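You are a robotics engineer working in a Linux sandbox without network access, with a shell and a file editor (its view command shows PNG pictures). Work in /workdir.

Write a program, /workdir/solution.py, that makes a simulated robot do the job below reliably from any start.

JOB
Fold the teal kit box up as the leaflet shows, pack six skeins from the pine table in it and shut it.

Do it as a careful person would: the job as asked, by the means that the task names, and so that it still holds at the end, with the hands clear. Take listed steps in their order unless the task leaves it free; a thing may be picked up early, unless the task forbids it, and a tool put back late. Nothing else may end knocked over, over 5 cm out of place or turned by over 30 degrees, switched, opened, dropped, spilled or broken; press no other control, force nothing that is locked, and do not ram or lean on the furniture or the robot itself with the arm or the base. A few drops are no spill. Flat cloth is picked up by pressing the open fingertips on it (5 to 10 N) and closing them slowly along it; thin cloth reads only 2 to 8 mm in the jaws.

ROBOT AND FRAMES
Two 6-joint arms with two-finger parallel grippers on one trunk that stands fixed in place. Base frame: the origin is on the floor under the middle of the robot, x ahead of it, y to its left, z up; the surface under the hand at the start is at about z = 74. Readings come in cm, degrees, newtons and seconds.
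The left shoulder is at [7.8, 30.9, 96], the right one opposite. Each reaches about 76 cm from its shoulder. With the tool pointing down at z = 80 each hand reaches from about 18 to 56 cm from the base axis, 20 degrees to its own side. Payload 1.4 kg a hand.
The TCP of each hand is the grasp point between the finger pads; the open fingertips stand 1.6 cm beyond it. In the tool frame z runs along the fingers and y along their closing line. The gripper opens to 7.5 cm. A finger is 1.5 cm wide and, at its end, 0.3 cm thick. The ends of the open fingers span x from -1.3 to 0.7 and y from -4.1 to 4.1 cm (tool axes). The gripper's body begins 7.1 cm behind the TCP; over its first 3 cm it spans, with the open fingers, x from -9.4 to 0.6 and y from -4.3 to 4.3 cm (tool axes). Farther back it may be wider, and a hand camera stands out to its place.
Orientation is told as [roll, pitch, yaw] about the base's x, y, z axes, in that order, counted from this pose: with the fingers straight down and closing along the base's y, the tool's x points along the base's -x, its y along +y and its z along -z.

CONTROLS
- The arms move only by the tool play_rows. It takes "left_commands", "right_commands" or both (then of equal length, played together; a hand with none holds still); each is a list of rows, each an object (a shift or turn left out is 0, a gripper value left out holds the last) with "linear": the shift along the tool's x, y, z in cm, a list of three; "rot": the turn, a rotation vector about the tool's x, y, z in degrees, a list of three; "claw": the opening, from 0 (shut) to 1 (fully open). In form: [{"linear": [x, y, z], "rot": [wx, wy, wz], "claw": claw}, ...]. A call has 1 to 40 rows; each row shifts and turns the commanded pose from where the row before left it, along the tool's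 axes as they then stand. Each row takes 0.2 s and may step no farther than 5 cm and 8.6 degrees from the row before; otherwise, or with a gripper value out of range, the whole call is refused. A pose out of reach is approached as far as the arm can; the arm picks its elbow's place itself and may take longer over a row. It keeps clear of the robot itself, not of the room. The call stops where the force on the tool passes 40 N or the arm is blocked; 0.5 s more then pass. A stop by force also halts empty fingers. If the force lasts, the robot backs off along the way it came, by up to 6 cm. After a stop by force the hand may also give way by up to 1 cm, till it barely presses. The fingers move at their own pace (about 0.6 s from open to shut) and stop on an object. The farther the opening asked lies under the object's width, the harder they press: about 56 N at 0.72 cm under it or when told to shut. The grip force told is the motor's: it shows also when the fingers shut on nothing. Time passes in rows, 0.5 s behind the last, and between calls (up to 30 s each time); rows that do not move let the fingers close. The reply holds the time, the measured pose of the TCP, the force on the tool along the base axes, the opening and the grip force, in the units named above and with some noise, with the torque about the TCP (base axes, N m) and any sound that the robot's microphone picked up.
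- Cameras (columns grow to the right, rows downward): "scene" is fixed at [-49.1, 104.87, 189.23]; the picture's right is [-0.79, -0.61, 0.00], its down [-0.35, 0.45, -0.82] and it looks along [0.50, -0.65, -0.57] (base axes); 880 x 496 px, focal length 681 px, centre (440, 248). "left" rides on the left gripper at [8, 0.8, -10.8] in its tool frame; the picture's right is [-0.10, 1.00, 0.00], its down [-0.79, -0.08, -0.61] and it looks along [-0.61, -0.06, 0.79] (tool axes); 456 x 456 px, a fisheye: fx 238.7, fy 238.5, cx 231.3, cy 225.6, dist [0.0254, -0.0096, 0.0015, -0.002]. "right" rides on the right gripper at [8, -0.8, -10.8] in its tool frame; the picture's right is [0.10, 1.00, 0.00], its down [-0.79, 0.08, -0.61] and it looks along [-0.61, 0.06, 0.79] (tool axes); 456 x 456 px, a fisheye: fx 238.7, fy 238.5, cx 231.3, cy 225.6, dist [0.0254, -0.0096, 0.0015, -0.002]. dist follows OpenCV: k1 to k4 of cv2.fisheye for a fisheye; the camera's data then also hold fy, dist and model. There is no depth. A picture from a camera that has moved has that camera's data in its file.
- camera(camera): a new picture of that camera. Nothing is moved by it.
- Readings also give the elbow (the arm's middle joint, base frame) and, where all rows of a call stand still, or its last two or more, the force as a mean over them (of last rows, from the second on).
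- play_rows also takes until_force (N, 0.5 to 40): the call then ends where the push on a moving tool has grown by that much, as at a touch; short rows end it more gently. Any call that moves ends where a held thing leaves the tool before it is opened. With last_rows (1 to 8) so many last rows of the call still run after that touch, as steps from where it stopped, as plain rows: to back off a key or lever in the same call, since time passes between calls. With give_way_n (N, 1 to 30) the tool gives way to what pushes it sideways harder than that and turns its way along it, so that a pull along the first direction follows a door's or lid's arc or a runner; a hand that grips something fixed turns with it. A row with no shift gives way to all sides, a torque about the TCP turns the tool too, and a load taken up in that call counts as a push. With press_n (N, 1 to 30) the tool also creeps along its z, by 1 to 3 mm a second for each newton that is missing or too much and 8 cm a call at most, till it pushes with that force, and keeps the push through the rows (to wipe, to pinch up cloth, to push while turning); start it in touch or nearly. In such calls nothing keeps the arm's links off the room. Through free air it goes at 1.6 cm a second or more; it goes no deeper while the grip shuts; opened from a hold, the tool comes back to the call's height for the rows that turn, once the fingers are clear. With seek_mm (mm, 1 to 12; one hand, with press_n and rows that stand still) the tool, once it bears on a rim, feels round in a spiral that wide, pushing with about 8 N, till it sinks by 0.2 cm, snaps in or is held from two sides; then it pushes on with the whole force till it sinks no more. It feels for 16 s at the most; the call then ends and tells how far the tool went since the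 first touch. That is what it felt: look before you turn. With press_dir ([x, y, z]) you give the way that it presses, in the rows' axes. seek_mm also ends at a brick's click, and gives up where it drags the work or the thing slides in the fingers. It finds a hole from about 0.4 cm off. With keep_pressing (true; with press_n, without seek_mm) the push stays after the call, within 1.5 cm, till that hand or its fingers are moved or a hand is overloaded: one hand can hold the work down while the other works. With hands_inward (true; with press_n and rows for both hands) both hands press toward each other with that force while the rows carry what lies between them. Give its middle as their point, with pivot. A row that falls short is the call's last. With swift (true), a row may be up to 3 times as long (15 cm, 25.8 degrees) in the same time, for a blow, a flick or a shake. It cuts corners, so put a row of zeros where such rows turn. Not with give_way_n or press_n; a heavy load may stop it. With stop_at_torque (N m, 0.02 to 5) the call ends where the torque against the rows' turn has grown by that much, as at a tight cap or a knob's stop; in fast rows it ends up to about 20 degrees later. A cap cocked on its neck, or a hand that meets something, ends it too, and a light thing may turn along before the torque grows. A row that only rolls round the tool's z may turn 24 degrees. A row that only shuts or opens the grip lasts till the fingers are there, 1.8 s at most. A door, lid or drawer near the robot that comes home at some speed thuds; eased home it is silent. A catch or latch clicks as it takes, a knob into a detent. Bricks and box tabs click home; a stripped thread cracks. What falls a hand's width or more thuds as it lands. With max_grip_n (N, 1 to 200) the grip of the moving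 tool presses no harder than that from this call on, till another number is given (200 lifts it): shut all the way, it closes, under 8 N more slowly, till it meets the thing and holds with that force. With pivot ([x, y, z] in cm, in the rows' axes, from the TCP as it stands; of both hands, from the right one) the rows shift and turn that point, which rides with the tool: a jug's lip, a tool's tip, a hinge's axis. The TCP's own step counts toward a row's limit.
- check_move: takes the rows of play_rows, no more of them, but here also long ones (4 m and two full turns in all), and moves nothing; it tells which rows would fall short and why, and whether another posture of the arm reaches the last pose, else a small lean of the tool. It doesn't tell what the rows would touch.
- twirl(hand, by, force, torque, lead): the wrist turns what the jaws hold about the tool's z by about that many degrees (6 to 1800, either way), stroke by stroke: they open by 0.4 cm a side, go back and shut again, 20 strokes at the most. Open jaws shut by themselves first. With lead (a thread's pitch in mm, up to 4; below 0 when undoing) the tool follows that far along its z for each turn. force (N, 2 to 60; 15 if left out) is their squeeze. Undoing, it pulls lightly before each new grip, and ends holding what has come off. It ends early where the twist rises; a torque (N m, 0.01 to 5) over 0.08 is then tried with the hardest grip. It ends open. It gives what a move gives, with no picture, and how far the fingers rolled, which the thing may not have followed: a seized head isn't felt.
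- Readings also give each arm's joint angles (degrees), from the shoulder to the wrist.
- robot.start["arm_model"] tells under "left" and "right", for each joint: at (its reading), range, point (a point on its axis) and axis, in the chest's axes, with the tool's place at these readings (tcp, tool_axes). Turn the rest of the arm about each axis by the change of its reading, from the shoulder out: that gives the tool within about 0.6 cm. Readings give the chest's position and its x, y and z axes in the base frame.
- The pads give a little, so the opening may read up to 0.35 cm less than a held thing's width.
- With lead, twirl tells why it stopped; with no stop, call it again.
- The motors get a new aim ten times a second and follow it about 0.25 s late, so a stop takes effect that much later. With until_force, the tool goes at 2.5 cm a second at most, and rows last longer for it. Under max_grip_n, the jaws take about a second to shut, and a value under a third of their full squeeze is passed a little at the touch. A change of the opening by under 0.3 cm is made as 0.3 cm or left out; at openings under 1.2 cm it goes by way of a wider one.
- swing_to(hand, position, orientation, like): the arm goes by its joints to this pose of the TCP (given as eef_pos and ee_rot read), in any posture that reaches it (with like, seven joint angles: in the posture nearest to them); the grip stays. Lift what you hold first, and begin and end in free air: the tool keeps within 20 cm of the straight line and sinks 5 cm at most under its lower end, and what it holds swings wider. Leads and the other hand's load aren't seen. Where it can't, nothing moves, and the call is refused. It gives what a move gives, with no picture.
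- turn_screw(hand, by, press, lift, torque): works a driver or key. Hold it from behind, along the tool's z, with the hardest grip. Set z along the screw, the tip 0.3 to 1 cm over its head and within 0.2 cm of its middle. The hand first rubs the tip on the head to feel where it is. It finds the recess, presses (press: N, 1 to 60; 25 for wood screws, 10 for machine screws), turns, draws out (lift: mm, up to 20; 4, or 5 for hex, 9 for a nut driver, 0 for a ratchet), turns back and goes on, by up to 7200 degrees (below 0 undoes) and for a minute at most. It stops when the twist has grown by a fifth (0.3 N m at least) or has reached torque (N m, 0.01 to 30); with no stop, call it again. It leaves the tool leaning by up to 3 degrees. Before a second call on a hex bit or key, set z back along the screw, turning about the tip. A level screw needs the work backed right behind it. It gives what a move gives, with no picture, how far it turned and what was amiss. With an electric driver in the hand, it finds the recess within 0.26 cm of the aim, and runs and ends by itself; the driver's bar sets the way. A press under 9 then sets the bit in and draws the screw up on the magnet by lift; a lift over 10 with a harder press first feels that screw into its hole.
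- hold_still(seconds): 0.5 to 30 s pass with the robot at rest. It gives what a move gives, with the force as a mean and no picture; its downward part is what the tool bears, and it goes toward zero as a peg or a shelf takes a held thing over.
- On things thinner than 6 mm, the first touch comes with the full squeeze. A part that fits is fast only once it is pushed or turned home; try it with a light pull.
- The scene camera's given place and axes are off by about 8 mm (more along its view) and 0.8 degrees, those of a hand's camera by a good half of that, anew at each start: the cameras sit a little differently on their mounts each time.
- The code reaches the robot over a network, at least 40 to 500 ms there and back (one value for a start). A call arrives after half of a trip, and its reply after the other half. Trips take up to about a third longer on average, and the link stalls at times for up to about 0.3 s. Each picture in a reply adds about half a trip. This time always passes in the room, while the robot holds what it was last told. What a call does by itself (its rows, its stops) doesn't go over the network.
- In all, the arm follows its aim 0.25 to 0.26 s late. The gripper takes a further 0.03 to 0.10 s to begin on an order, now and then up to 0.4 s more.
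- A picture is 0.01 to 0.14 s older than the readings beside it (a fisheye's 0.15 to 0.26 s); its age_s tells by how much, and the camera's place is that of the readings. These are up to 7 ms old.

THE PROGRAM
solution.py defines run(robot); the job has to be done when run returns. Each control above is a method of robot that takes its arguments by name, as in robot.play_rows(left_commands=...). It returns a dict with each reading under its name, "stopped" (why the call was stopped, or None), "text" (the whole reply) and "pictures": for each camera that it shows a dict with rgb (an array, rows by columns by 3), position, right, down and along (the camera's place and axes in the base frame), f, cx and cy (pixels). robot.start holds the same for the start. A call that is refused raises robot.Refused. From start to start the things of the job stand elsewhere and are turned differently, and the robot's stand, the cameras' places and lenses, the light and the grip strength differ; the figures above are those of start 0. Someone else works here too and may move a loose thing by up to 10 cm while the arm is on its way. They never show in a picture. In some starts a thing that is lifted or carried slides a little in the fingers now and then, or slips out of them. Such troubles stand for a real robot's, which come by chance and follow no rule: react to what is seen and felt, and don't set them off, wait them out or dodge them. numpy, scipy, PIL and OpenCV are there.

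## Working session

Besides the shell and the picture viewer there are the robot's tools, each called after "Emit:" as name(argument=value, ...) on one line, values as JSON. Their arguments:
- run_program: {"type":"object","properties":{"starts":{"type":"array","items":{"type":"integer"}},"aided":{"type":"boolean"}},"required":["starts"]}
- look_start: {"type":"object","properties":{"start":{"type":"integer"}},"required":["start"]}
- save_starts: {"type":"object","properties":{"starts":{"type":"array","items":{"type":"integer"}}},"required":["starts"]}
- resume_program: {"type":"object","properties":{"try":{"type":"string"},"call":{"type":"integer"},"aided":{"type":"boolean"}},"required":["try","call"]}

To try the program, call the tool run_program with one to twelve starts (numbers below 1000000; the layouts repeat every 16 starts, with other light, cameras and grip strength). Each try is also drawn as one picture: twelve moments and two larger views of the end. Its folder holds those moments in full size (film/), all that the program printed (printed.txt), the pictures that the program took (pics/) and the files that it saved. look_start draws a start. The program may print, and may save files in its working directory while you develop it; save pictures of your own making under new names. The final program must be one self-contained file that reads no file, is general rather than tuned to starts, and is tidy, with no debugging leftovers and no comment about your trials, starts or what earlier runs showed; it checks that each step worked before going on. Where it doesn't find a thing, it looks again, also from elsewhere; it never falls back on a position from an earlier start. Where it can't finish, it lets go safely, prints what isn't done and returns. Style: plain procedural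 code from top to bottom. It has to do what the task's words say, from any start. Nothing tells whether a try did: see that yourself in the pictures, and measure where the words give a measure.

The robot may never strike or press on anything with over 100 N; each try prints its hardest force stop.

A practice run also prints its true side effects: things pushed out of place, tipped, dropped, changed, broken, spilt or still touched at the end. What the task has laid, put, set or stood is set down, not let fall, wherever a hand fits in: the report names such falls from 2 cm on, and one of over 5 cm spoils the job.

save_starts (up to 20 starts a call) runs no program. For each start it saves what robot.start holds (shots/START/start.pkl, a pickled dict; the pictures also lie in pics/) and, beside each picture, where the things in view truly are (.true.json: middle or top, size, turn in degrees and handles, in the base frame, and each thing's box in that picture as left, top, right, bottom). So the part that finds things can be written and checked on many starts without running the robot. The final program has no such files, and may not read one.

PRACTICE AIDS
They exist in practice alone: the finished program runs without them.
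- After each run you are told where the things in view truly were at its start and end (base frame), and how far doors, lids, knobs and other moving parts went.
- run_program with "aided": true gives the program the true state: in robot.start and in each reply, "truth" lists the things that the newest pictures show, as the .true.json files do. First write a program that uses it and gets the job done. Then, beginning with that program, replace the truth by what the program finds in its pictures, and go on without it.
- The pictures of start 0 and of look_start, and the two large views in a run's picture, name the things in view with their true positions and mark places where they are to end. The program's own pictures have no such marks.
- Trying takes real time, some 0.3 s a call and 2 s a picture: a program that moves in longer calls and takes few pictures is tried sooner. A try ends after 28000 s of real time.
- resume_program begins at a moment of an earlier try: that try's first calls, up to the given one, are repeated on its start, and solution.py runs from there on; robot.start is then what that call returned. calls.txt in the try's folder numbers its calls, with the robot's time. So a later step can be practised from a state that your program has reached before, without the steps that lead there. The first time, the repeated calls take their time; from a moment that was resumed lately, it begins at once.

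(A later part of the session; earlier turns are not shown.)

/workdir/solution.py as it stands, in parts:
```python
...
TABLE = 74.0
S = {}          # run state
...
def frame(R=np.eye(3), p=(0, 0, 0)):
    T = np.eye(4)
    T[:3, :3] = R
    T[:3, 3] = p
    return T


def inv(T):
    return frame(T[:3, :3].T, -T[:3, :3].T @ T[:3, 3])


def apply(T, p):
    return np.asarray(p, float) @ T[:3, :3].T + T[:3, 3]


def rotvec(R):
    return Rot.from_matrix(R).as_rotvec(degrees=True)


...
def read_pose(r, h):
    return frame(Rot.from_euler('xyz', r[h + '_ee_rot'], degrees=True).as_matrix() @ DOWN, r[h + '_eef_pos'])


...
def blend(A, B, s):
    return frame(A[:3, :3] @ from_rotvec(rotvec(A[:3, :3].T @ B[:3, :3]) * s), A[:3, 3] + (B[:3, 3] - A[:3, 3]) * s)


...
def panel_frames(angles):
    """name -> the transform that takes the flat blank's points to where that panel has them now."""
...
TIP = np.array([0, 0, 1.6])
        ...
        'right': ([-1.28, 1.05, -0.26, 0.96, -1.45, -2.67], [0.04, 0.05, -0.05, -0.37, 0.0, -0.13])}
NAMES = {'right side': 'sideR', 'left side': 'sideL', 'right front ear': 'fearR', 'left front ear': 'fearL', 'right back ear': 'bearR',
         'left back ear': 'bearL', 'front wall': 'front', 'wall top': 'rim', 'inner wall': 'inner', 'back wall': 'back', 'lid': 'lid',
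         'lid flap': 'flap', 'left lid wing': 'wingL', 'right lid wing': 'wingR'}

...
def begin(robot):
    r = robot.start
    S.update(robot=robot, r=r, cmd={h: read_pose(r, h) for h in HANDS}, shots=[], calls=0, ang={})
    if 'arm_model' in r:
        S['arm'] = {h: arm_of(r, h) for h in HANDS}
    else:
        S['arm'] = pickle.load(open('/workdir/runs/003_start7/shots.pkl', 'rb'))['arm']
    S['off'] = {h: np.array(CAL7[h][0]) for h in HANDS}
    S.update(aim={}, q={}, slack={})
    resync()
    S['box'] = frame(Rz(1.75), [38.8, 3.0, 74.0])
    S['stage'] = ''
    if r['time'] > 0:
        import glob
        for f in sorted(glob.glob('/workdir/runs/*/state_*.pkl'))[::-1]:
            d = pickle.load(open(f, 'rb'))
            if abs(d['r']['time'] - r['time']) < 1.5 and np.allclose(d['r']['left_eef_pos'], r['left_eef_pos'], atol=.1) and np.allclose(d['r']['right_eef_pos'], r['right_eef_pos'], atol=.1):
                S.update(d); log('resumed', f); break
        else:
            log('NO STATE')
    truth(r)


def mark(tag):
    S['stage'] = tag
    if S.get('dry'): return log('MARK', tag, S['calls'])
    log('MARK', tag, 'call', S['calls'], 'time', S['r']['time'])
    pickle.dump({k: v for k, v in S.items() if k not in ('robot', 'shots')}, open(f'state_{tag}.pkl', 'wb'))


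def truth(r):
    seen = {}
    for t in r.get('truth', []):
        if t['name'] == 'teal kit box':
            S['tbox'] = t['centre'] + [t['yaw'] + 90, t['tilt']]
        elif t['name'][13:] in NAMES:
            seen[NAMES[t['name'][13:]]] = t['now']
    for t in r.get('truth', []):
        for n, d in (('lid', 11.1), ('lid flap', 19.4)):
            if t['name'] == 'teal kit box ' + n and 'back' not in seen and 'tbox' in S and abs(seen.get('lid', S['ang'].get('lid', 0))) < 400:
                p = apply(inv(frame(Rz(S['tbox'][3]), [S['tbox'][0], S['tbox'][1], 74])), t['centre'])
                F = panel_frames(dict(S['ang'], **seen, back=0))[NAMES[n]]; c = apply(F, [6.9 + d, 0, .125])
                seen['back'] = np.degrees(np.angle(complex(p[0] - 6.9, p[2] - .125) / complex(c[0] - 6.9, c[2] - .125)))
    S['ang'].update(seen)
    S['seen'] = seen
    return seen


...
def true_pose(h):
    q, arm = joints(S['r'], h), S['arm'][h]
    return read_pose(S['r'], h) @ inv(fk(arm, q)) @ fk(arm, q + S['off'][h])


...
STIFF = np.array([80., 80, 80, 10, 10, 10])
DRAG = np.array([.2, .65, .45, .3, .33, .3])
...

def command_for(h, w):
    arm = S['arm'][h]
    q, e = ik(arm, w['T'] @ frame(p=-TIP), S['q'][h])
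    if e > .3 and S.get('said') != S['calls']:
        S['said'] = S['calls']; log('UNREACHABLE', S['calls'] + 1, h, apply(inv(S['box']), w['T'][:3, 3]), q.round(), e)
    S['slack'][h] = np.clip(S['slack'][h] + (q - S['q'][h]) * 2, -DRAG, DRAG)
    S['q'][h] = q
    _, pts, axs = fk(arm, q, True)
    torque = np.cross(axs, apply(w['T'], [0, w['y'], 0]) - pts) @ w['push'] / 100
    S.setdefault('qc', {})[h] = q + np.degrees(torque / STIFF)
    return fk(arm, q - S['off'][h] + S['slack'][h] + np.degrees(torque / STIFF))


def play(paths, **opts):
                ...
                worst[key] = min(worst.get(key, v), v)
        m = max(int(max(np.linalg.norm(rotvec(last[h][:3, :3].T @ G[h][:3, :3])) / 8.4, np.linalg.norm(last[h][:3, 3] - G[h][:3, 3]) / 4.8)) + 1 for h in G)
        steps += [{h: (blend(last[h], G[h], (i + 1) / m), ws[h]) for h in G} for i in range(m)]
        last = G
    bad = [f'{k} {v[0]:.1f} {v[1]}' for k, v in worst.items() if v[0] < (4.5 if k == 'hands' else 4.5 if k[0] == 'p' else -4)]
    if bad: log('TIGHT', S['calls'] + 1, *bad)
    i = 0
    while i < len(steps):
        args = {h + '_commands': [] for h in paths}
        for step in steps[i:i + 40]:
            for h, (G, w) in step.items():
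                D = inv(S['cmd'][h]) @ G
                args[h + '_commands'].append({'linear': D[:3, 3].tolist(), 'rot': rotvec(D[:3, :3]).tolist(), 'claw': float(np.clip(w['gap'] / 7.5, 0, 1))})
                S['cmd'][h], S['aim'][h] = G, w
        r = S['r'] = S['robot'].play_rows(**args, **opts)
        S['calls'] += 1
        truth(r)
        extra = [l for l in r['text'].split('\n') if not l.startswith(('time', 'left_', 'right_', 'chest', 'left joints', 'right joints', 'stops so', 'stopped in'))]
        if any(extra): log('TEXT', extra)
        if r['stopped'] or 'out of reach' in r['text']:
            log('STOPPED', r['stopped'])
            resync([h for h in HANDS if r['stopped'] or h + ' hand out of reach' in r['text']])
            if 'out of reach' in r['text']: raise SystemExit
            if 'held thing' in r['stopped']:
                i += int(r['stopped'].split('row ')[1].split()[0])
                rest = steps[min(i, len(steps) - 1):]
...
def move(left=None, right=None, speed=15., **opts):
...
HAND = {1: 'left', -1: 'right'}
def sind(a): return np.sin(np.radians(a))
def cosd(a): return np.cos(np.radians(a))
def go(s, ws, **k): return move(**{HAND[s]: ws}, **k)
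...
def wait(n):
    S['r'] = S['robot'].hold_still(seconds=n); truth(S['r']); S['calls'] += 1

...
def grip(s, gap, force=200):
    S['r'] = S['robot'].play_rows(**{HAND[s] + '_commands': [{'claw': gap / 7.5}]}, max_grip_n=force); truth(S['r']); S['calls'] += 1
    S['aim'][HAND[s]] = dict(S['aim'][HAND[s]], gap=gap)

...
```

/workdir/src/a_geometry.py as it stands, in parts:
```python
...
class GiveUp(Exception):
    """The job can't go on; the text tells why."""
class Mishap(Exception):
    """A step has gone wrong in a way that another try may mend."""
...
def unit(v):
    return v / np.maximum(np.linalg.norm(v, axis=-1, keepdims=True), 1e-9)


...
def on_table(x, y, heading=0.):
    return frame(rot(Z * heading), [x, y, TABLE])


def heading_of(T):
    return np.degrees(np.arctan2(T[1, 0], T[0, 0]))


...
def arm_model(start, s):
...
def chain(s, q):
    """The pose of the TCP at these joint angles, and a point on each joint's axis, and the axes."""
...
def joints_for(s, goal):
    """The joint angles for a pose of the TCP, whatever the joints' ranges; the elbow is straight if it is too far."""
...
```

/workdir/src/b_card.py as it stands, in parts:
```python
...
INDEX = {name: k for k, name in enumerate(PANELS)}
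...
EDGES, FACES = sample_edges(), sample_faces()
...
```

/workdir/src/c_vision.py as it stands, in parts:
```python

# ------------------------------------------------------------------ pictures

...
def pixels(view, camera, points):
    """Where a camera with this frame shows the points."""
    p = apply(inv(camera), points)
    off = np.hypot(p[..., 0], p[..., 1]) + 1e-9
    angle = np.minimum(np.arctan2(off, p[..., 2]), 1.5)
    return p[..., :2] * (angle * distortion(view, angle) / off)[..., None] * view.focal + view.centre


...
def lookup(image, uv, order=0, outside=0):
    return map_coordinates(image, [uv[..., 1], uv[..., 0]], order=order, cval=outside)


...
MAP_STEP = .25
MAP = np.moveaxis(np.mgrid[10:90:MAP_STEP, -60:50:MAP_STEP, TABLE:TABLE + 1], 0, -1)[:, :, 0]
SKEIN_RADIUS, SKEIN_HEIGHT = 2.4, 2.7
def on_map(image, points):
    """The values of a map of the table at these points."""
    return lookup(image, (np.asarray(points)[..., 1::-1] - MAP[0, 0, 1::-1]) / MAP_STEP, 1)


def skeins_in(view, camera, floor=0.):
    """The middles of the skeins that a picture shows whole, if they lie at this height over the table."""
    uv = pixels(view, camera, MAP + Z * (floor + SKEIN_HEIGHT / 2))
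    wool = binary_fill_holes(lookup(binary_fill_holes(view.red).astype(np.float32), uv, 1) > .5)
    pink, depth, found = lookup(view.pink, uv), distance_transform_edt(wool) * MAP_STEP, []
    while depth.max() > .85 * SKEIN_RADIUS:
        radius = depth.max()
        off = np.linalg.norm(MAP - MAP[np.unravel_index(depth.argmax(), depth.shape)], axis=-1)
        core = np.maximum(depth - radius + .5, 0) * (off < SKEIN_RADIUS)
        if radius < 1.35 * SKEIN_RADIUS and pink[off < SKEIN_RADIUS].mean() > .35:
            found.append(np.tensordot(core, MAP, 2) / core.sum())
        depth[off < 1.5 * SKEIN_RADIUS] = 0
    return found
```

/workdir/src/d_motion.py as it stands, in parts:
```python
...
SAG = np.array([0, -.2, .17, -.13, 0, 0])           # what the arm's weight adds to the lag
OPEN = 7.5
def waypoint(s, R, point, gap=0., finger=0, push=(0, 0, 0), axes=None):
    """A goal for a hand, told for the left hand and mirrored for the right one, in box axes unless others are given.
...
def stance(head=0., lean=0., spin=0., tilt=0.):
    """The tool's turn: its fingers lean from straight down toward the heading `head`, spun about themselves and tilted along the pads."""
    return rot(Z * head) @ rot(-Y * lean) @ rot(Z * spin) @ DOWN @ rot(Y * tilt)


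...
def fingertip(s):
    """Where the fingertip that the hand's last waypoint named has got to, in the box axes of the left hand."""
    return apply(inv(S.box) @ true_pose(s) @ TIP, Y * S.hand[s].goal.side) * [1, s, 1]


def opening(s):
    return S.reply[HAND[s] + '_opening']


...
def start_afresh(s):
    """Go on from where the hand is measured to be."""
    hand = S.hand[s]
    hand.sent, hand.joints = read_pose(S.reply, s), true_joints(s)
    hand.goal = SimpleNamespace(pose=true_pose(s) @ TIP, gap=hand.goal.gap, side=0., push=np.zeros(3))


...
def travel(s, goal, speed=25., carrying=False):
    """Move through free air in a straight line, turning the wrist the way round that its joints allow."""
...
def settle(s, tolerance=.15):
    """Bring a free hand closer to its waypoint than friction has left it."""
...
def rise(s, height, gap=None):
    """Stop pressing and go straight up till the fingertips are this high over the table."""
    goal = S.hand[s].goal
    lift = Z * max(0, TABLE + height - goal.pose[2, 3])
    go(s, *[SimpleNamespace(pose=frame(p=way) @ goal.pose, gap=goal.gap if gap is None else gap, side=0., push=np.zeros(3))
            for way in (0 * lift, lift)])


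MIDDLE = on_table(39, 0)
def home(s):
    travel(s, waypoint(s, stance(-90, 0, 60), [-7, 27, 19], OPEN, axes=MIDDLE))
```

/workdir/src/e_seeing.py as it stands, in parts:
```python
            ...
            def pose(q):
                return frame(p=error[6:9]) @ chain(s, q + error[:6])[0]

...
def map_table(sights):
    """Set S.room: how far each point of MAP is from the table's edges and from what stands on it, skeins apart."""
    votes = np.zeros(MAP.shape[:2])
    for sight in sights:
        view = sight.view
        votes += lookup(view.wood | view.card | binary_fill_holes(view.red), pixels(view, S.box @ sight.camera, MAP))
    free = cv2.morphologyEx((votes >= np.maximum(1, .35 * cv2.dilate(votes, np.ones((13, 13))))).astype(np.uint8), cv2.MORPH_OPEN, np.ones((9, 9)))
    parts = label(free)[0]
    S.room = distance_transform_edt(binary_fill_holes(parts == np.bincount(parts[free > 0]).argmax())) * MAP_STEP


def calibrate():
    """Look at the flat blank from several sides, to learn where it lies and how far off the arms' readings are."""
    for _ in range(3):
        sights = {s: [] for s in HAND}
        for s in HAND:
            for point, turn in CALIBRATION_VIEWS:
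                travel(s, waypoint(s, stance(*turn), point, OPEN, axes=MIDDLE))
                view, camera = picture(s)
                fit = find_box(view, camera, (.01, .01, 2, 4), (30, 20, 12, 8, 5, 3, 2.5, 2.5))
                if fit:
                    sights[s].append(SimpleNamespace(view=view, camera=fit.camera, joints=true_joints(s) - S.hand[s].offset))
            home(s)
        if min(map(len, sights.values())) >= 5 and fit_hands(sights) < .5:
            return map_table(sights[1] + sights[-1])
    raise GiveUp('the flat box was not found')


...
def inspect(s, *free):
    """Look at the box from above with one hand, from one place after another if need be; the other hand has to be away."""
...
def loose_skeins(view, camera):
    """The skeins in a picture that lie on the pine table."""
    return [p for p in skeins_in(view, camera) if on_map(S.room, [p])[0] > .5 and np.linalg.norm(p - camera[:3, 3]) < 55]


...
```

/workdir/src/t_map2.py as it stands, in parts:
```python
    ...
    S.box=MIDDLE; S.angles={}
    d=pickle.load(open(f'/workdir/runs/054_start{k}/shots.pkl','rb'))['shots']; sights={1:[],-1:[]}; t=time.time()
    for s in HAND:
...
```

View /workdir/tmp/v.png

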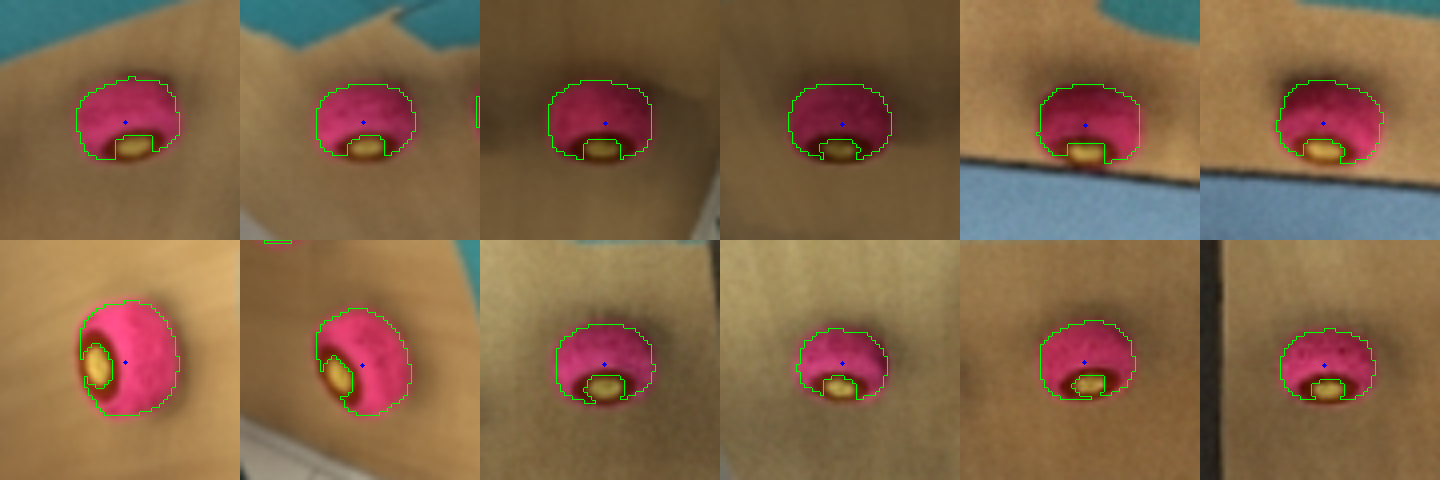

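```bash
cd /workdir; python3 - <<'E'
p='src/c_vision.py'; t=open(p).read()
t=t.replace('''    wool = binary_fill_holes(lookup(binary_fill_holes(view.red).astype(np.float32), uv, 1) > .5)
''','''    wool = (lookup(view.red.astype(np.float32), uv, 1) > .5).astype(np.uint8)
    for outline in cv2.findContours(wool, cv2.RETR_EXTERNAL, cv2.CHAIN_APPROX_SIMPLE)[0]:
        single = cv2.minEnclosingCircle(outline)[1] * MAP_STEP < 1.8 * SKEIN_RADIUS
        cv2.fillPoly(wool, [cv2.convexHull(outline) if single else outline], 1)
''')
open(p,'w').write(t)
p='src/e_seeing.py'; t=open(p).read()
t=t.replace('''        view = sight.view
        votes += lookup(view.wood | view.card | binary_fill_holes(view.red), pixels(view, S.box @ sight.camera, MAP))
''','''        bare = cv2.morphologyEx(np.uint8(sight.view.wood | sight.view.card | sight.view.red), cv2.MORPH_CLOSE, np.ones((5, 5)))
        votes += lookup(bare, pixels(sight.view, S.box @ sight.camera, MAP))
''')
t=t.replace("fit_hands(sights) < .5","fit_hands(sights) < .8")
open(p,'w').write(t)
E
python3 src/t_map2.py | head -32
cat > src/f_space.py <<'E'
# ------------------------------------------------------------------ trying and trying again

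def back_off():
    """Let go gently, take the hands straight up and then aside."""
    for s in HAND:
        start_afresh(s)
        rise(s, 0, min(OPEN, opening(s) + 1.2))
    for s in sorted(HAND, key=lambda s: -S.hand[s].goal.pose[2, 3]):
        rise(s, 17)
        home(s)


def work(what, action, check, tries=3):
    """Do a step till its check, which looks at the outcome, finds it done."""
    for _ in range(tries):
        try:
            action()
        except Mishap:
            back_off()
        if check():
            return
    raise GiveUp(what)


# ------------------------------------------------------------------ skeins

SKEIN_GRIP = 14


def over_skein(s, place, lean, height, gap, axes=frame(p=Z * TABLE), head=None):
    """The waypoint that has the jaws round a skein at `place` if height is 0; the fingers lean away from the shoulder."""
    out = place - S.arm[s].point[0]
    head = np.degrees(np.arctan2(out[1], out[0])) * min(1, max(0, lean - 20) / 12) if head is None else head
    point = apply(inv(axes), place) * [1, s, 0] + Z * (1.3 + height)
    return waypoint(s, stance(s * head, lean), point + .35 * np.array([cosd(head), s * sind(head), 0]), gap, axes=axes)


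def lean_for(s, place):
    """The least lean with which a hand reaches a skein."""
    return next((lean for lean in range(20, 46, 2) if joints_at(s, over_skein(s, place, lean, 0, 0).pose)[2] > 10), 46)


def take_skein(s, place):
    """Pick up the skein at or near this place; gives the fingers' lean."""
    for _ in range(3):
        lean = lean_for(s, place)
        rise(s, 9)
        travel(s, over_skein(s, place, lean, 7, OPEN))
        seen = min(loose_skeins(*picture(s)), key=lambda p: np.linalg.norm(p - place), default=None)
        if seen is None or np.linalg.norm(seen - place) > 12:
            break
        moved, place = np.linalg.norm(seen - place), seen
        if moved < 2:
            go(s, over_skein(s, place, lean, 3, OPEN), over_skein(s, place, lean, 0, OPEN), speed=8)
            settle(s, .25)
            grip(s, 0, SKEIN_GRIP)
            if opening(s) > 2:
                return lean
            break
    raise Mishap('no skein in the jaws')


def release_skein(s, gap):
    if opening(s) < 2:
        raise Mishap('the skein has slipped')
    grip(s, gap)
    rise(s, 9)


# ------------------------------------------------------------------ making room

def working_place():
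    """A place straight before the robot where the blank is clear of other things and leaves a strip of table on its left."""
    def drawback(y):
        box = on_table(40, y)
        around = on_map(S.room, apply(box, EDGES.point[EDGES.point[:, 0] > 0])).min()
        strip = on_map(S.room, apply(box, [(x, 24, 0) for x in range(-10, 9, 2)])).min()
        return 3 * max(0, 3 - around) + max(0, 3.2 - strip) + .03 * abs(y)

    return on_table(40, min(np.arange(-5, 7.1, .5), key=drawback))


def hindrance(points, goal):
    """By how much skeins at these points would be in the way of the blank as it goes to its goal, or of the hands there."""
    swept = np.concatenate([apply(blend(S.box, goal, share), EDGES.point[::2]) for share in np.linspace(0, 1, 6)])
    clear = np.linalg.norm(points[:, None, :2] - swept[:, :2], axis=2).min(1)
    x, y, _ = apply(inv(goal), points).T
    lane = np.interp(x, [-16, -10, 6, 12], [21, 23, 23, 20])
    return np.maximum(0, 3.6 - clear) + np.maximum(0, lane - np.abs(y)) + np.maximum(0, 18.5 - np.abs(points[:, 1]))


def parking_spot(s, others, goal, lean):
    """The best free spot on a hand's side for a skein that is held with this lean."""
    spots = np.array([(x, s * y, TABLE) for x in np.arange(28, 54, .5) for y in np.arange(16, 38, .5)])
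    apart = np.linalg.norm(spots[:, None] - np.array(others), axis=2).min(1)
    cost = (hindrance(spots, goal) + np.maximum(0, .6 - np.minimum(.6, (np.abs(apply(inv(goal), spots)[:, 1]) - 23)))
            + 3 * np.maximum(0, 3.2 - on_map(S.room, spots)) + np.maximum(0, 2.5 - on_map(S.room, spots + 6 * X))
            + 3 * np.maximum(0, 6.6 - apart) + np.maximum(0, 29 + .45 * (lean - 20) - spots[:, 0])
            + .02 * spots[:, 0] + .01 * np.abs(spots[:, 1]))
    return spots[cost.argmin()]


def make_room(goal):
    """Set aside the skeins that are in the way or hard to reach, the nearest first."""
    def troublesome(place):
        return hindrance(place[None], goal)[0] > .6 or lean_for(side_of(place), place) > 20

    def side_of(place):
        return 1 if apply(inv(S.box), place)[1] > 0 else -1

    def clear():
        for k, place in enumerate(S.skeins):
            if troublesome(place):
                s = side_of(place)
                lean = take_skein(s, place)
                S.skeins[k] = parking_spot(s, S.skeins[:k] + S.skeins[k + 1:], goal, lean)
                go(s, over_skein(s, true_pose(s)[:3, 3] + 1.6 * true_pose(s)[:3, 2], lean, 3.6, 0),
                   over_skein(s, S.skeins[k], lean, 3.6, 0), carrying=True)
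                go(s, over_skein(s, S.skeins[k], lean, -.05, 0), speed=6, carrying=True)
                release_skein(s, OPEN)
                home(s)

    def check():
        S.skeins = find_skeins(6)
        return not any(map(troublesome, S.skeins))

    if not check():
        work('the skeins could not be set aside', clear, check, 4)


def slide_blank(goal):
    """Press both hands' fingertips on the floor panel and slide the blank to its goal."""
    def tips(box, height, down=0., along=np.zeros(3)):
        axes = on_table(*box[:2, 3])
        places = {s: apply(inv(axes) @ box, [1, 8 * s, height]) for s in HAND}
        return {s: [waypoint(s, stance(-90, 18, 90), places[s] * [1, s, 1], push=along * [1, s, 1] - down * Z, axes=axes)] for s in HAND}

    def route(*stops):
        return {s: [stop[s][0] for stop in stops] for s in HAND}

    def slide():
        for _ in range(3):
            start = S.box
            move(tips(start, 12), 20)
            if look(1) and np.linalg.norm((S.box - start)[:2, 3]) < 1.5:
                break
        else:
            raise Mishap('the blank is not where it was')
        start = S.box
        pull = 2 * unit(goal[:3, 3] - start[:3, 3])
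        move(route(tips(start, 1.5), tips(start, 0, 3), tips(start, 0, 7)), 10)
        move(route(*[tips(blend(start, goal, share), 0, 7, pull) for share in np.linspace(.1, 1, 5)], tips(goal, 0, 7), tips(goal, 1)), 6)
        move(tips(goal, 12))
        S.box = goal
        home(-1)

    def there():
        return np.linalg.norm((S.box - goal)[:2, 3]) < 1.3 and abs(heading_of(S.box)) < 2.5

    def check():
        inspect(1)
        home(1)
        return there()

    if not there():
        work('the blank could not be slid into place', slide, check, 4)


E
cat > src/g_walls.py <<'E'
# ------------------------------------------------------------------ sides and ears

def confirm_place(s):
    """Look from where a hand hovers; a box that is no longer where the step was planned for ends the try."""
    planned = S.box
    if look(s) and (np.linalg.norm((S.box - planned)[:2, 3]) > 1.5 or abs(heading_of(inv(planned) @ S.box)) > 4):
        raise Mishap('the box has been moved')


def hold_floor(s, x, y, force, turn=(-90, 30, 90)):
    """Hold the box down with shut fingertips on its floor."""
    def at(z, down=0.):
        return waypoint(s, stance(*turn), [x, y, z], push=-down * Z)

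    travel(s, at(11))
    confirm_place(s)
    go(s, at(4))
    go(s, at(1), at(-.1, 3), at(-.1, force), speed=8)


def let_go(s, height=10, gap=None):
    rise(s, height, gap)
    home(s)


def bend_side(s):
    """Lift a side wall by its edge, get a finger under it and bend it over till it will spring back upright."""
    def tip(y, z, lean=40, push=(0, 0)):
        return waypoint(s, stance(-90, lean, 90), [0, y, z], OPEN, 1, (0, *push))

    def on_wall(angle, radius, inward, onward):
        return tip(9.65 + radius * cosd(angle), radius * sind(angle) - .3, 40,
                   (-inward * cosd(angle) - onward * sind(angle), onward * cosd(angle) - inward * sind(angle)))

    def at_edge(angle, push):
        return tip(9.35 + 4.7 * cosd(angle), 4.7 * sind(angle) - .42, 8, push)

    now = S.angles.get(('side', s), 0)
    hold_floor(-s, 0, 4, 22)
    if now < 4:
        travel(s, tip(15.5, 9, 8))
        confirm_place(s)
        go(s, tip(15.5, 1.5, 8))
        go(s, tip(15.2, -.4, 8, (0, -2)), at_edge(0, (-2, -2)), at_edge(0, (-9, -1)), speed=5)
        go(s, at_edge(5, (-10, 2.5)), at_edge(24, (-10, 2.5)), speed=8)
        go(s, at_edge(10, (-4, 1)), tip(15.5, .5, 20))
    elif now < 30:
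        travel(s, tip(15.5, 9))
    if now < 30:
        go(s, tip(15.5, 0))
        go(s, tip(15.2, -.4, 40, (0, -1.5)), tip(13.3, -.4, 40, (-4, -1)), speed=5)
        go(s, on_wall(20, 4.3, 4, 3.5), on_wall(35, 4.1, 3, 4), on_wall(50, 3.7, 2, 4), speed=8)
        now = 65
    else:
        travel(s, tip(12.5 + 4.7 * cosd(now), 10))
        go(s, tip(12 + 4.7 * cosd(now), 3.7 * sind(now) - .3))
    go(s, *[on_wall(angle, 3.7, 0, 4) for angle in np.linspace(now, 132, 6)], on_wall(140, 3.7, 0, 8), speed=8)
    force = 8
    while fingertip(s)[2] > S.depth[s] + .06 and force < 24:
        force += np.clip(5 * (fingertip(s)[2] - S.depth[s]), .8, 3)
        go(s, on_wall(153, 3.7, 0, force), speed=5)
    wait(7)
    S.depth[s] = fingertip(s)[2]
    go(s, *[on_wall(angle, 3.7, 0, 0) for angle in (140, 120, 70)], tip(13, 9, 20), speed=10)
    let_go(-s)


def fold_side(s):
    def check():
        S.angles['side', s] = 88
        inspect(s, ('side', s), ('front ear', s), ('back ear', s))
        home(s)
        short = 89.5 - S.angles['side', s]
        if short < 20:
            S.depth[s] -= .09 * short
        else:
            S.depth[s] = 1.3
        return short < 2.2

    S.depth[s] = 1.3
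    work(f'the {HAND[s]} side is not up', lambda: bend_side(s), check, 4)


def at_ear(s, end, angle, gap=0., height=2.5, radius=3.2, finger=0, off=0.):
    """The waypoint with the jaws across an ear, the front one if `end` is -1 and the back one if it is 1."""
    along = np.array([end * cosd(angle), -sind(angle), 0])
    point = [end * 6.55, 9.75, height] + radius * along + off * np.array([end * sind(angle), cosd(angle), 0])
    return waypoint(s, stance(spin=angle - 180 if end < 0 else -angle), point, gap, finger)


def twist_ear(s, end, first, top):
    """Pinch an ear, turn it in beyond its place and ease it back."""
    go(s, at_ear(s, end, first, .6), speed=5)
    grip(s)
    go(s, *[at_ear(s, end, angle) for angle in np.linspace(first, top, 11)], speed=8)
    wait(6)
    go(s, *[at_ear(s, end, angle) for angle in np.linspace(top, .59 * top, 5)], speed=8)
    rise(s, 9, 3)


def bend_front_ear(s):
    """The wrist can't turn all the way with the ear, so one finger first sweeps it part of the way."""
    def outside(angle, gap, height=2.5, off=1.7):
        point = [-6.55 - 4 * cosd(angle) - off * sind(angle), 9.75 - 4 * sind(angle) + off * cosd(angle), height]
        return waypoint(s, stance(spin=-140), point, gap, -1)

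    now = S.angles.get(('front ear', s), 0)
    hold_floor(-s, 4.5, 4, 15)
    if now < 30:
        travel(s, outside(now, OPEN, 9))
        go(s, outside(now, OPEN))
        go(s, outside(now / 2, 5, off=.3), outside(20, 3, off=.2), speed=5)
    else:
        now = max(now, 40)
        travel(s, at_ear(s, -1, now, 4, 9))
        go(s, at_ear(s, -1, now, 4))
    twist_ear(s, -1, max(now, 40), S.top)
    let_go(-s)


def fold_ear(s, name, bend):
    def check():
        S.angles[name, s] = 88
        inspect(s, (name, s))
        home(s)
        S.top = min(S.top + 1.6 * (89 - S.angles[name, s]), 162) if S.angles[name, s] > 70 else S.top
        return S.angles[name, s] > 85.5

    S.top = 151
    work(f'the {HAND[s]} {name} is not folded in', lambda: bend(s), check)


E
cat > src/z_run.py <<'E'
# ------------------------------------------------------------------ the job

def begin(robot):
    S.robot, S.reply, S.clicks = robot, robot.start, 0
    S.arm = {s: arm_model(robot.start, s) for s in HAND}
    S.straight = {s: chain(s, np.array([0, 0, 90, 0, 90, 0])) for s in HAND}
    S.hand = {s: SimpleNamespace(offset=np.zeros(6), shift=np.zeros(3), mount=np.eye(4), way=np.zeros(6), goal=SimpleNamespace(gap=OPEN))
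              for s in HAND}
    S.box, S.angles, S.depth = MIDDLE, {}, {}
    for s in HAND:
        start_afresh(s)


def get_ready():
    for s in HAND:
        home(s)
    calibrate()
    goal = working_place()
    make_room(goal)
    slide_blank(goal)


def fold_sides():
    for s in HAND:
        fold_side(s)


def fold_front_ears():
    for s in HAND:
        fold_ear(s, 'front ear', bend_front_ear)


STEPS = [(get_ready, 'making room'), (fold_sides, 'the sides'), (fold_front_ears, 'the front ears')]


def run(robot):
    begin(robot)
    for k, (step, _) in enumerate(STEPS):
        try:
            step()
        except (GiveUp, Mishap, robot.Refused) as reason:
            print(f'Stopped: {reason}. Not done: ' + ', '.join(name for _, name in STEPS[k:]) + '.')
            back_off()
            return
E
cat > src/dev.py <<'E'


# ================================================================== DEV ONLY
import pickle, sys, glob, traceback
DEV = SimpleNamespace(calls=0, shots=[], ang={}, box=None, skeins=[], quiet=0, seen={}, n=0)
NAMES = {'front wall': 'front', 'wall top': 'rim', 'inner wall': 'inner', 'back wall': 'back', 'lid': 'lid', 'lid flap': 'flap'}
for _s in HAND:
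    NAMES.update({HAND[_s] + ' side': ('side', _s), HAND[_s] + ' front ear': ('front ear', _s), HAND[_s] + ' back ear': ('back ear', _s), HAND[_s] + ' lid wing': ('wing', _s)})
def short(n): return n if isinstance(n, str) else {'side': 's', 'front ear': 'fe', 'back ear': 'be', 'wing': 'w'}[n[0]] + 'RL'[n[1] > 0]
def fmt(v, d=1): return ','.join(f'{x:.{d}f}' for x in np.ravel(v))
def log(*a):
    with open('log.txt', 'a') as f: print(*a, file=f)
def truth(r):
    DEV.seen = {}
    for t in r.get('truth', []):
        if t['name'] == 'teal kit box': DEV.box = t['centre'] + [t['yaw'] + 90, t['tilt']]
        elif t['name'][13:] in NAMES: DEV.seen[NAMES[t['name'][13:]]] = t['now']
    sk = [t['centre'] + [t['tilt']] for t in r.get('truth', []) if t['name'] == 'skein']
    DEV.skeins = sk
    for t in r.get('truth', []):
        for n, d in (('lid', 11.1), ('lid flap', 19.4)):
            if t['name'] == 'teal kit box ' + n and 'back' not in DEV.seen and DEV.box and DEV.box[4] < 3:
                p = apply(inv(on_table(DEV.box[0], DEV.box[1], DEV.box[3])), t['centre'])
                c = apply(panel_frames({**DEV.ang, **DEV.seen, 'back': 0})[INDEX[NAMES[n]]], [6.9 + d, 0, .125])
                DEV.seen['back'] = np.degrees(np.angle(complex(p[0] - 6.9, p[2] - .125) / complex(c[0] - 6.9, c[2] - .125)))
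    DEV.changed = {n: a for n, a in DEV.seen.items() if abs(a - DEV.ang.get(n, 0)) > .7}
    DEV.ang.update(DEV.changed)
def felt(s):
    h = S.hand[s]; q = joints_for(s, read_pose(S.reply, s)); give = joints_for(s, h.sent) - q - SAG
    T, pts, axs = chain(s, q); J = np.cross(axs, apply(T @ TIP, Y * h.goal.side) - pts) / 100
    return S.box[:3, :3].T @ np.linalg.lstsq(np.degrees(J / STIFF[:, None]) / DRAG[:, None], give / DRAG - np.clip(h.way, -1, 1) * .7, rcond=None)[0] * [1, s, 1]
def where():
    st = [f for f in traceback.extract_stack()[:-1] if f.name not in ('call', 'play', 'move', 'go', 'w_call', 'w_play', 'picture', 'w_picture', '<lambda>', 'w_look', 'where', '<listcomp>', '<dictcomp>')]
    return '<'.join(f'{f.name}:{f.lineno}' if i < 1 or st[-1].name in ('travel', 'rise', 'wait', 'grip', 'settle') else f.name for i, f in enumerate(st[::-1][:2]))
def state(hands):
    out = []
    for s in hands:
        h = S.hand[s]; e = S.box[:3, :3].T @ (true_pose(s) @ TIP - h.goal.pose)[:3, 3] * [1, s, 1]
        out.append(f'{"RL"[s > 0]} {fmt(fingertip(s), 2)} e{fmt(e)} F{fmt(felt(s), 0)} o{opening(s):.1f}')
    return ' '.join(out)
def tstate():
    b = DEV.box and fmt(DEV.box)
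    out = ('' if b == getattr(DEV, 'lastbox', 0) else f'box {b} ') + ' '.join(f'{short(n)}={a:.0f}' for n, a in DEV.changed.items())
    DEV.lastbox = b
    return out
_call = call
def w_call(control, **a):
    r = _call(control, **a); DEV.calls += 1; truth(r)
    extra = [l for l in r['text'].split('\n') if l and not l.startswith(('time', 'left_', 'right_', 'chest', 'left joints', 'right joints', 'stops so'))]
    if control != 'camera':
        hands = [s for s in HAND if HAND[s] + '_commands' in a] or [s for s in HAND if S.hand[s].goal.pose[2, 3] < 89] or HAND
        log(DEV.calls, where(), state(hands), '|', tstate())
    elif DEV.changed: log(DEV.calls, 'camera |', tstate())
    if extra: log('   TEXT', extra)
    return r
call = w_call
_picture = picture
def w_picture(s):
    view, camera = _picture(s)
    DEV.shots.append(dict(s=s, call=DEV.calls, at=where(), pic=S.reply['pictures'][HAND[s]], camera=camera, box=S.box, angles=dict(S.angles), tbox=DEV.box, ang={**DEV.ang, **DEV.seen}, skeins=DEV.skeins))
    return view, camera
picture = w_picture
_look = look
def w_look(s, *free):
    ok = _look(s, *free)
    log(f'   LOOK#{len(DEV.shots) - 1}', 'RL'[s > 0], where(), ok, fmt([*S.box[:2, 3], heading_of(S.box)]), 'true', DEV.box and fmt(DEV.box),
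        *[f'{short(n)}={S.angles.get(n, 0):.1f}({DEV.seen.get(n, DEV.ang.get(n, 0)):.1f}{"" if n in DEV.seen else "?"})' for n in free], f'fit {DEV.fit.matched}/{DEV.fit.share:.2f}/{DEV.fit.spread[:2].max():.2f}')
    return ok
look = w_look
_fit_card = fit_card
def fit_card(*a, **k):
    DEV.fit = _fit_card(*a, **k); return DEV.fit
_back_off = back_off
def back_off():
    log('   BACKOFF', repr(sys.exc_info()[1])); _back_off()
_find_skeins = find_skeins
def find_skeins(n):
    f = _find_skeins(n); log('   SKEINS', *[fmt(p[:2]) for p in f]); return f
_fit_hands = fit_hands
def fit_hands(sights):
    w = _fit_hands(sights); log('   CAL', [len(v) for v in sights.values()], f'{w:.2f}', fmt([*S.box[:2, 3], heading_of(S.box)]), *[fmt(np.r_[h.offset, h.shift]) for h in S.hand.values()]); return w
_joints_at = joints_at
def joints_at(s, pose):
    q = _joints_at(s, pose); D = inv(frame(p=S.hand[s].shift) @ chain(s, q)[0] @ TIP) @ pose
    if sys._getframe(1).f_code.co_name == 'command_for' and (np.linalg.norm(D[:3, 3]) > .2 or np.linalg.norm(rotvec(D[:3, :3])) > 3) and DEV.n != DEV.calls:
        DEV.n = DEV.calls; log('   LIMIT', 'RL'[s > 0], fmt(q - S.hand[s].offset, 0), fmt([np.linalg.norm(D[:3, 3]), np.linalg.norm(rotvec(D[:3, :3]))]))
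    return q
def plain(v):
    return v
def mark(tag):
    log('MARK', tag, 'call', DEV.calls, 'time', S.reply['time'], '|', ' '.join(f'{short(n)}={a:.0f}' for n, a in DEV.ang.items() if abs(a) > .7))
    pickle.dump((tag, {k: v for k, v in vars(S).items() if k != 'robot'} | {'reply': {k: v for k, v in S.reply.items() if k != 'pictures'}},
                 {k: v for k, v in vars(DEV).items() if k not in ('shots', 'fit')}), open(f'state_{tag}.pkl', 'wb'))
def run(robot):
    steps = [f for f, _ in STEPS]; names = [f.__name__ for f in steps]; first = 0
    if robot.start['time'] > 0:
        r = robot.start
        for f in sorted(glob.glob('/workdir/runs/*/state_*.pkl'))[::-1]:
            try: d = pickle.load(open(f, 'rb'))
            except Exception: continue
            if isinstance(d, tuple) and abs(d[1]['reply']['time'] - r['time']) < 1.5 and all(np.allclose(d[1]['reply'][h + '_eef_pos'], r[h + '_eef_pos'], atol=.05) for h in HAND.values()):
                vars(S).update(d[1]); vars(DEV).update(d[2]); S.robot = robot; log('resumed', f); first = names.index(d[0]) + 1; break
        else: return log('NO STATE')
    else:
        begin(robot); truth(robot.start)
    try:
        for f in steps[first:names.index(UNTIL) + 1 if UNTIL else None]:
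            f(); mark(f.__name__)
        log('FINISHED')
    except (GiveUp, Mishap, robot.Refused) as e:
        log('GAVE UP', repr(e)); print('GAVE UP', repr(e))
    finally:
        pickle.dump(DEV.shots, open('shots.pkl', 'wb'))
E
cat > mk.sh <<'E'
#!/bin/bash
# mk.sh [dev [UNTIL]] : build solution.py from src
cd /workdir; cat src/[a-z]_*.py > /tmp/all.py 2>/dev/null
cat $(ls src/[a-su-z]_*.py) > solution.py
if [ "$1" = dev ]; then cat src/dev.py >> solution.py; echo "UNTIL = '$2'" >> solution.py; fi
python3 -m py_compile solution.py && wc -l solution.py
E
chmod +x mk.sh; ./mk.sh dev
```

```text
0 [7, 7] 0.23 [45.51 -8.17] 22.54 [45.6, -8.0, 74.1, 23.0, 0] 2.8
     [(0, 0.19), (3, 0.1), (4, 0.08), (2, 0.73)]
     [(4, 0.28), (0, 0.23), (5, 0.15)]
     [(4, 0.14), (0, 0.06), (1, 0.03)]
     [(4, 0.14), (5, 0.1), (0, 0.4)]
     [(0, 0.44), (4, 0.21)]
     [(0, 0.14), (4, 0.05), (5, 0.1), (3, 0.09)]
     [(0, 0.31), (4, 0.11), (1, 0.21), (5, 0.16), (2, 0.31)]
     [(3, 0.24), (2, 0.14)]
     [(1, 0.42), (3, 0.38), (2, 0.28)]
     [(1, 0.32), (3, 0.17), (2, 0.3)]
     [(0, 0.23), (1, 0.24), (3, 0.19)]
     [(3, 0.19)]
     [(1, 0.35), (3, 0.19), (2, 0.38)]
     [(0, 0.21), (4, 0.26), (1, 0.22), (5, 0.23), (3, 0.19)]
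2 [7, 7] 0.36 [32.47 -4.88] -7.58 [32.5, -4.9, 74.1, -7.0, 0] 2.4
     [(1, 0.14), (2, 0.15), (3, 0.05), (0, 0.17), (5, 0.18)]
     [(1, 0.14), (2, 0.18), (4, 0.29)]
     [(4, 0.31), (0, 0.16), (1, 0.13), (5, 0.16)]
     [(2, 0.18), (0, 0.12), (5, 0.08), (1, 0.3)]
     [(1, 0.32), (4, 0.51), (3, 0.08)]
     [(1, 0.19), (4, 0.3), (2, 0.25), (5, 0.26)]
     [(4, 0.21), (1, 0.14), (3, 0.16), (5, 0.08), (2, 0.14), (0, 0.08)]
     [(0, 0.11), (5, 0.17), (3, 0.08)]
     [(5, 0.14), (0, 0.16), (3, 0.11)]
     [(0, 0.1), (3, 0.22), (5, 0.15)]
     [(4, 0.29), (3, 0.09), (5, 0.1)]
     [(0, 0.11)]
     [(0, 0.28), (5, 0.26), (3, 0.23)]
     [(1, 0.21), (2, 0.29), (4, 0.27), (0, 0.17), (5, 0.17)]
5 [7, 7] 0.54 [47.01 -2.39] 1.55 [47.1, -2.3, 74.1, 2.0, 0] 2.9
     [(2, 0.11), (4, 0.19), (1, 0.11), (5, 0.24)]
1193 solution.py
```

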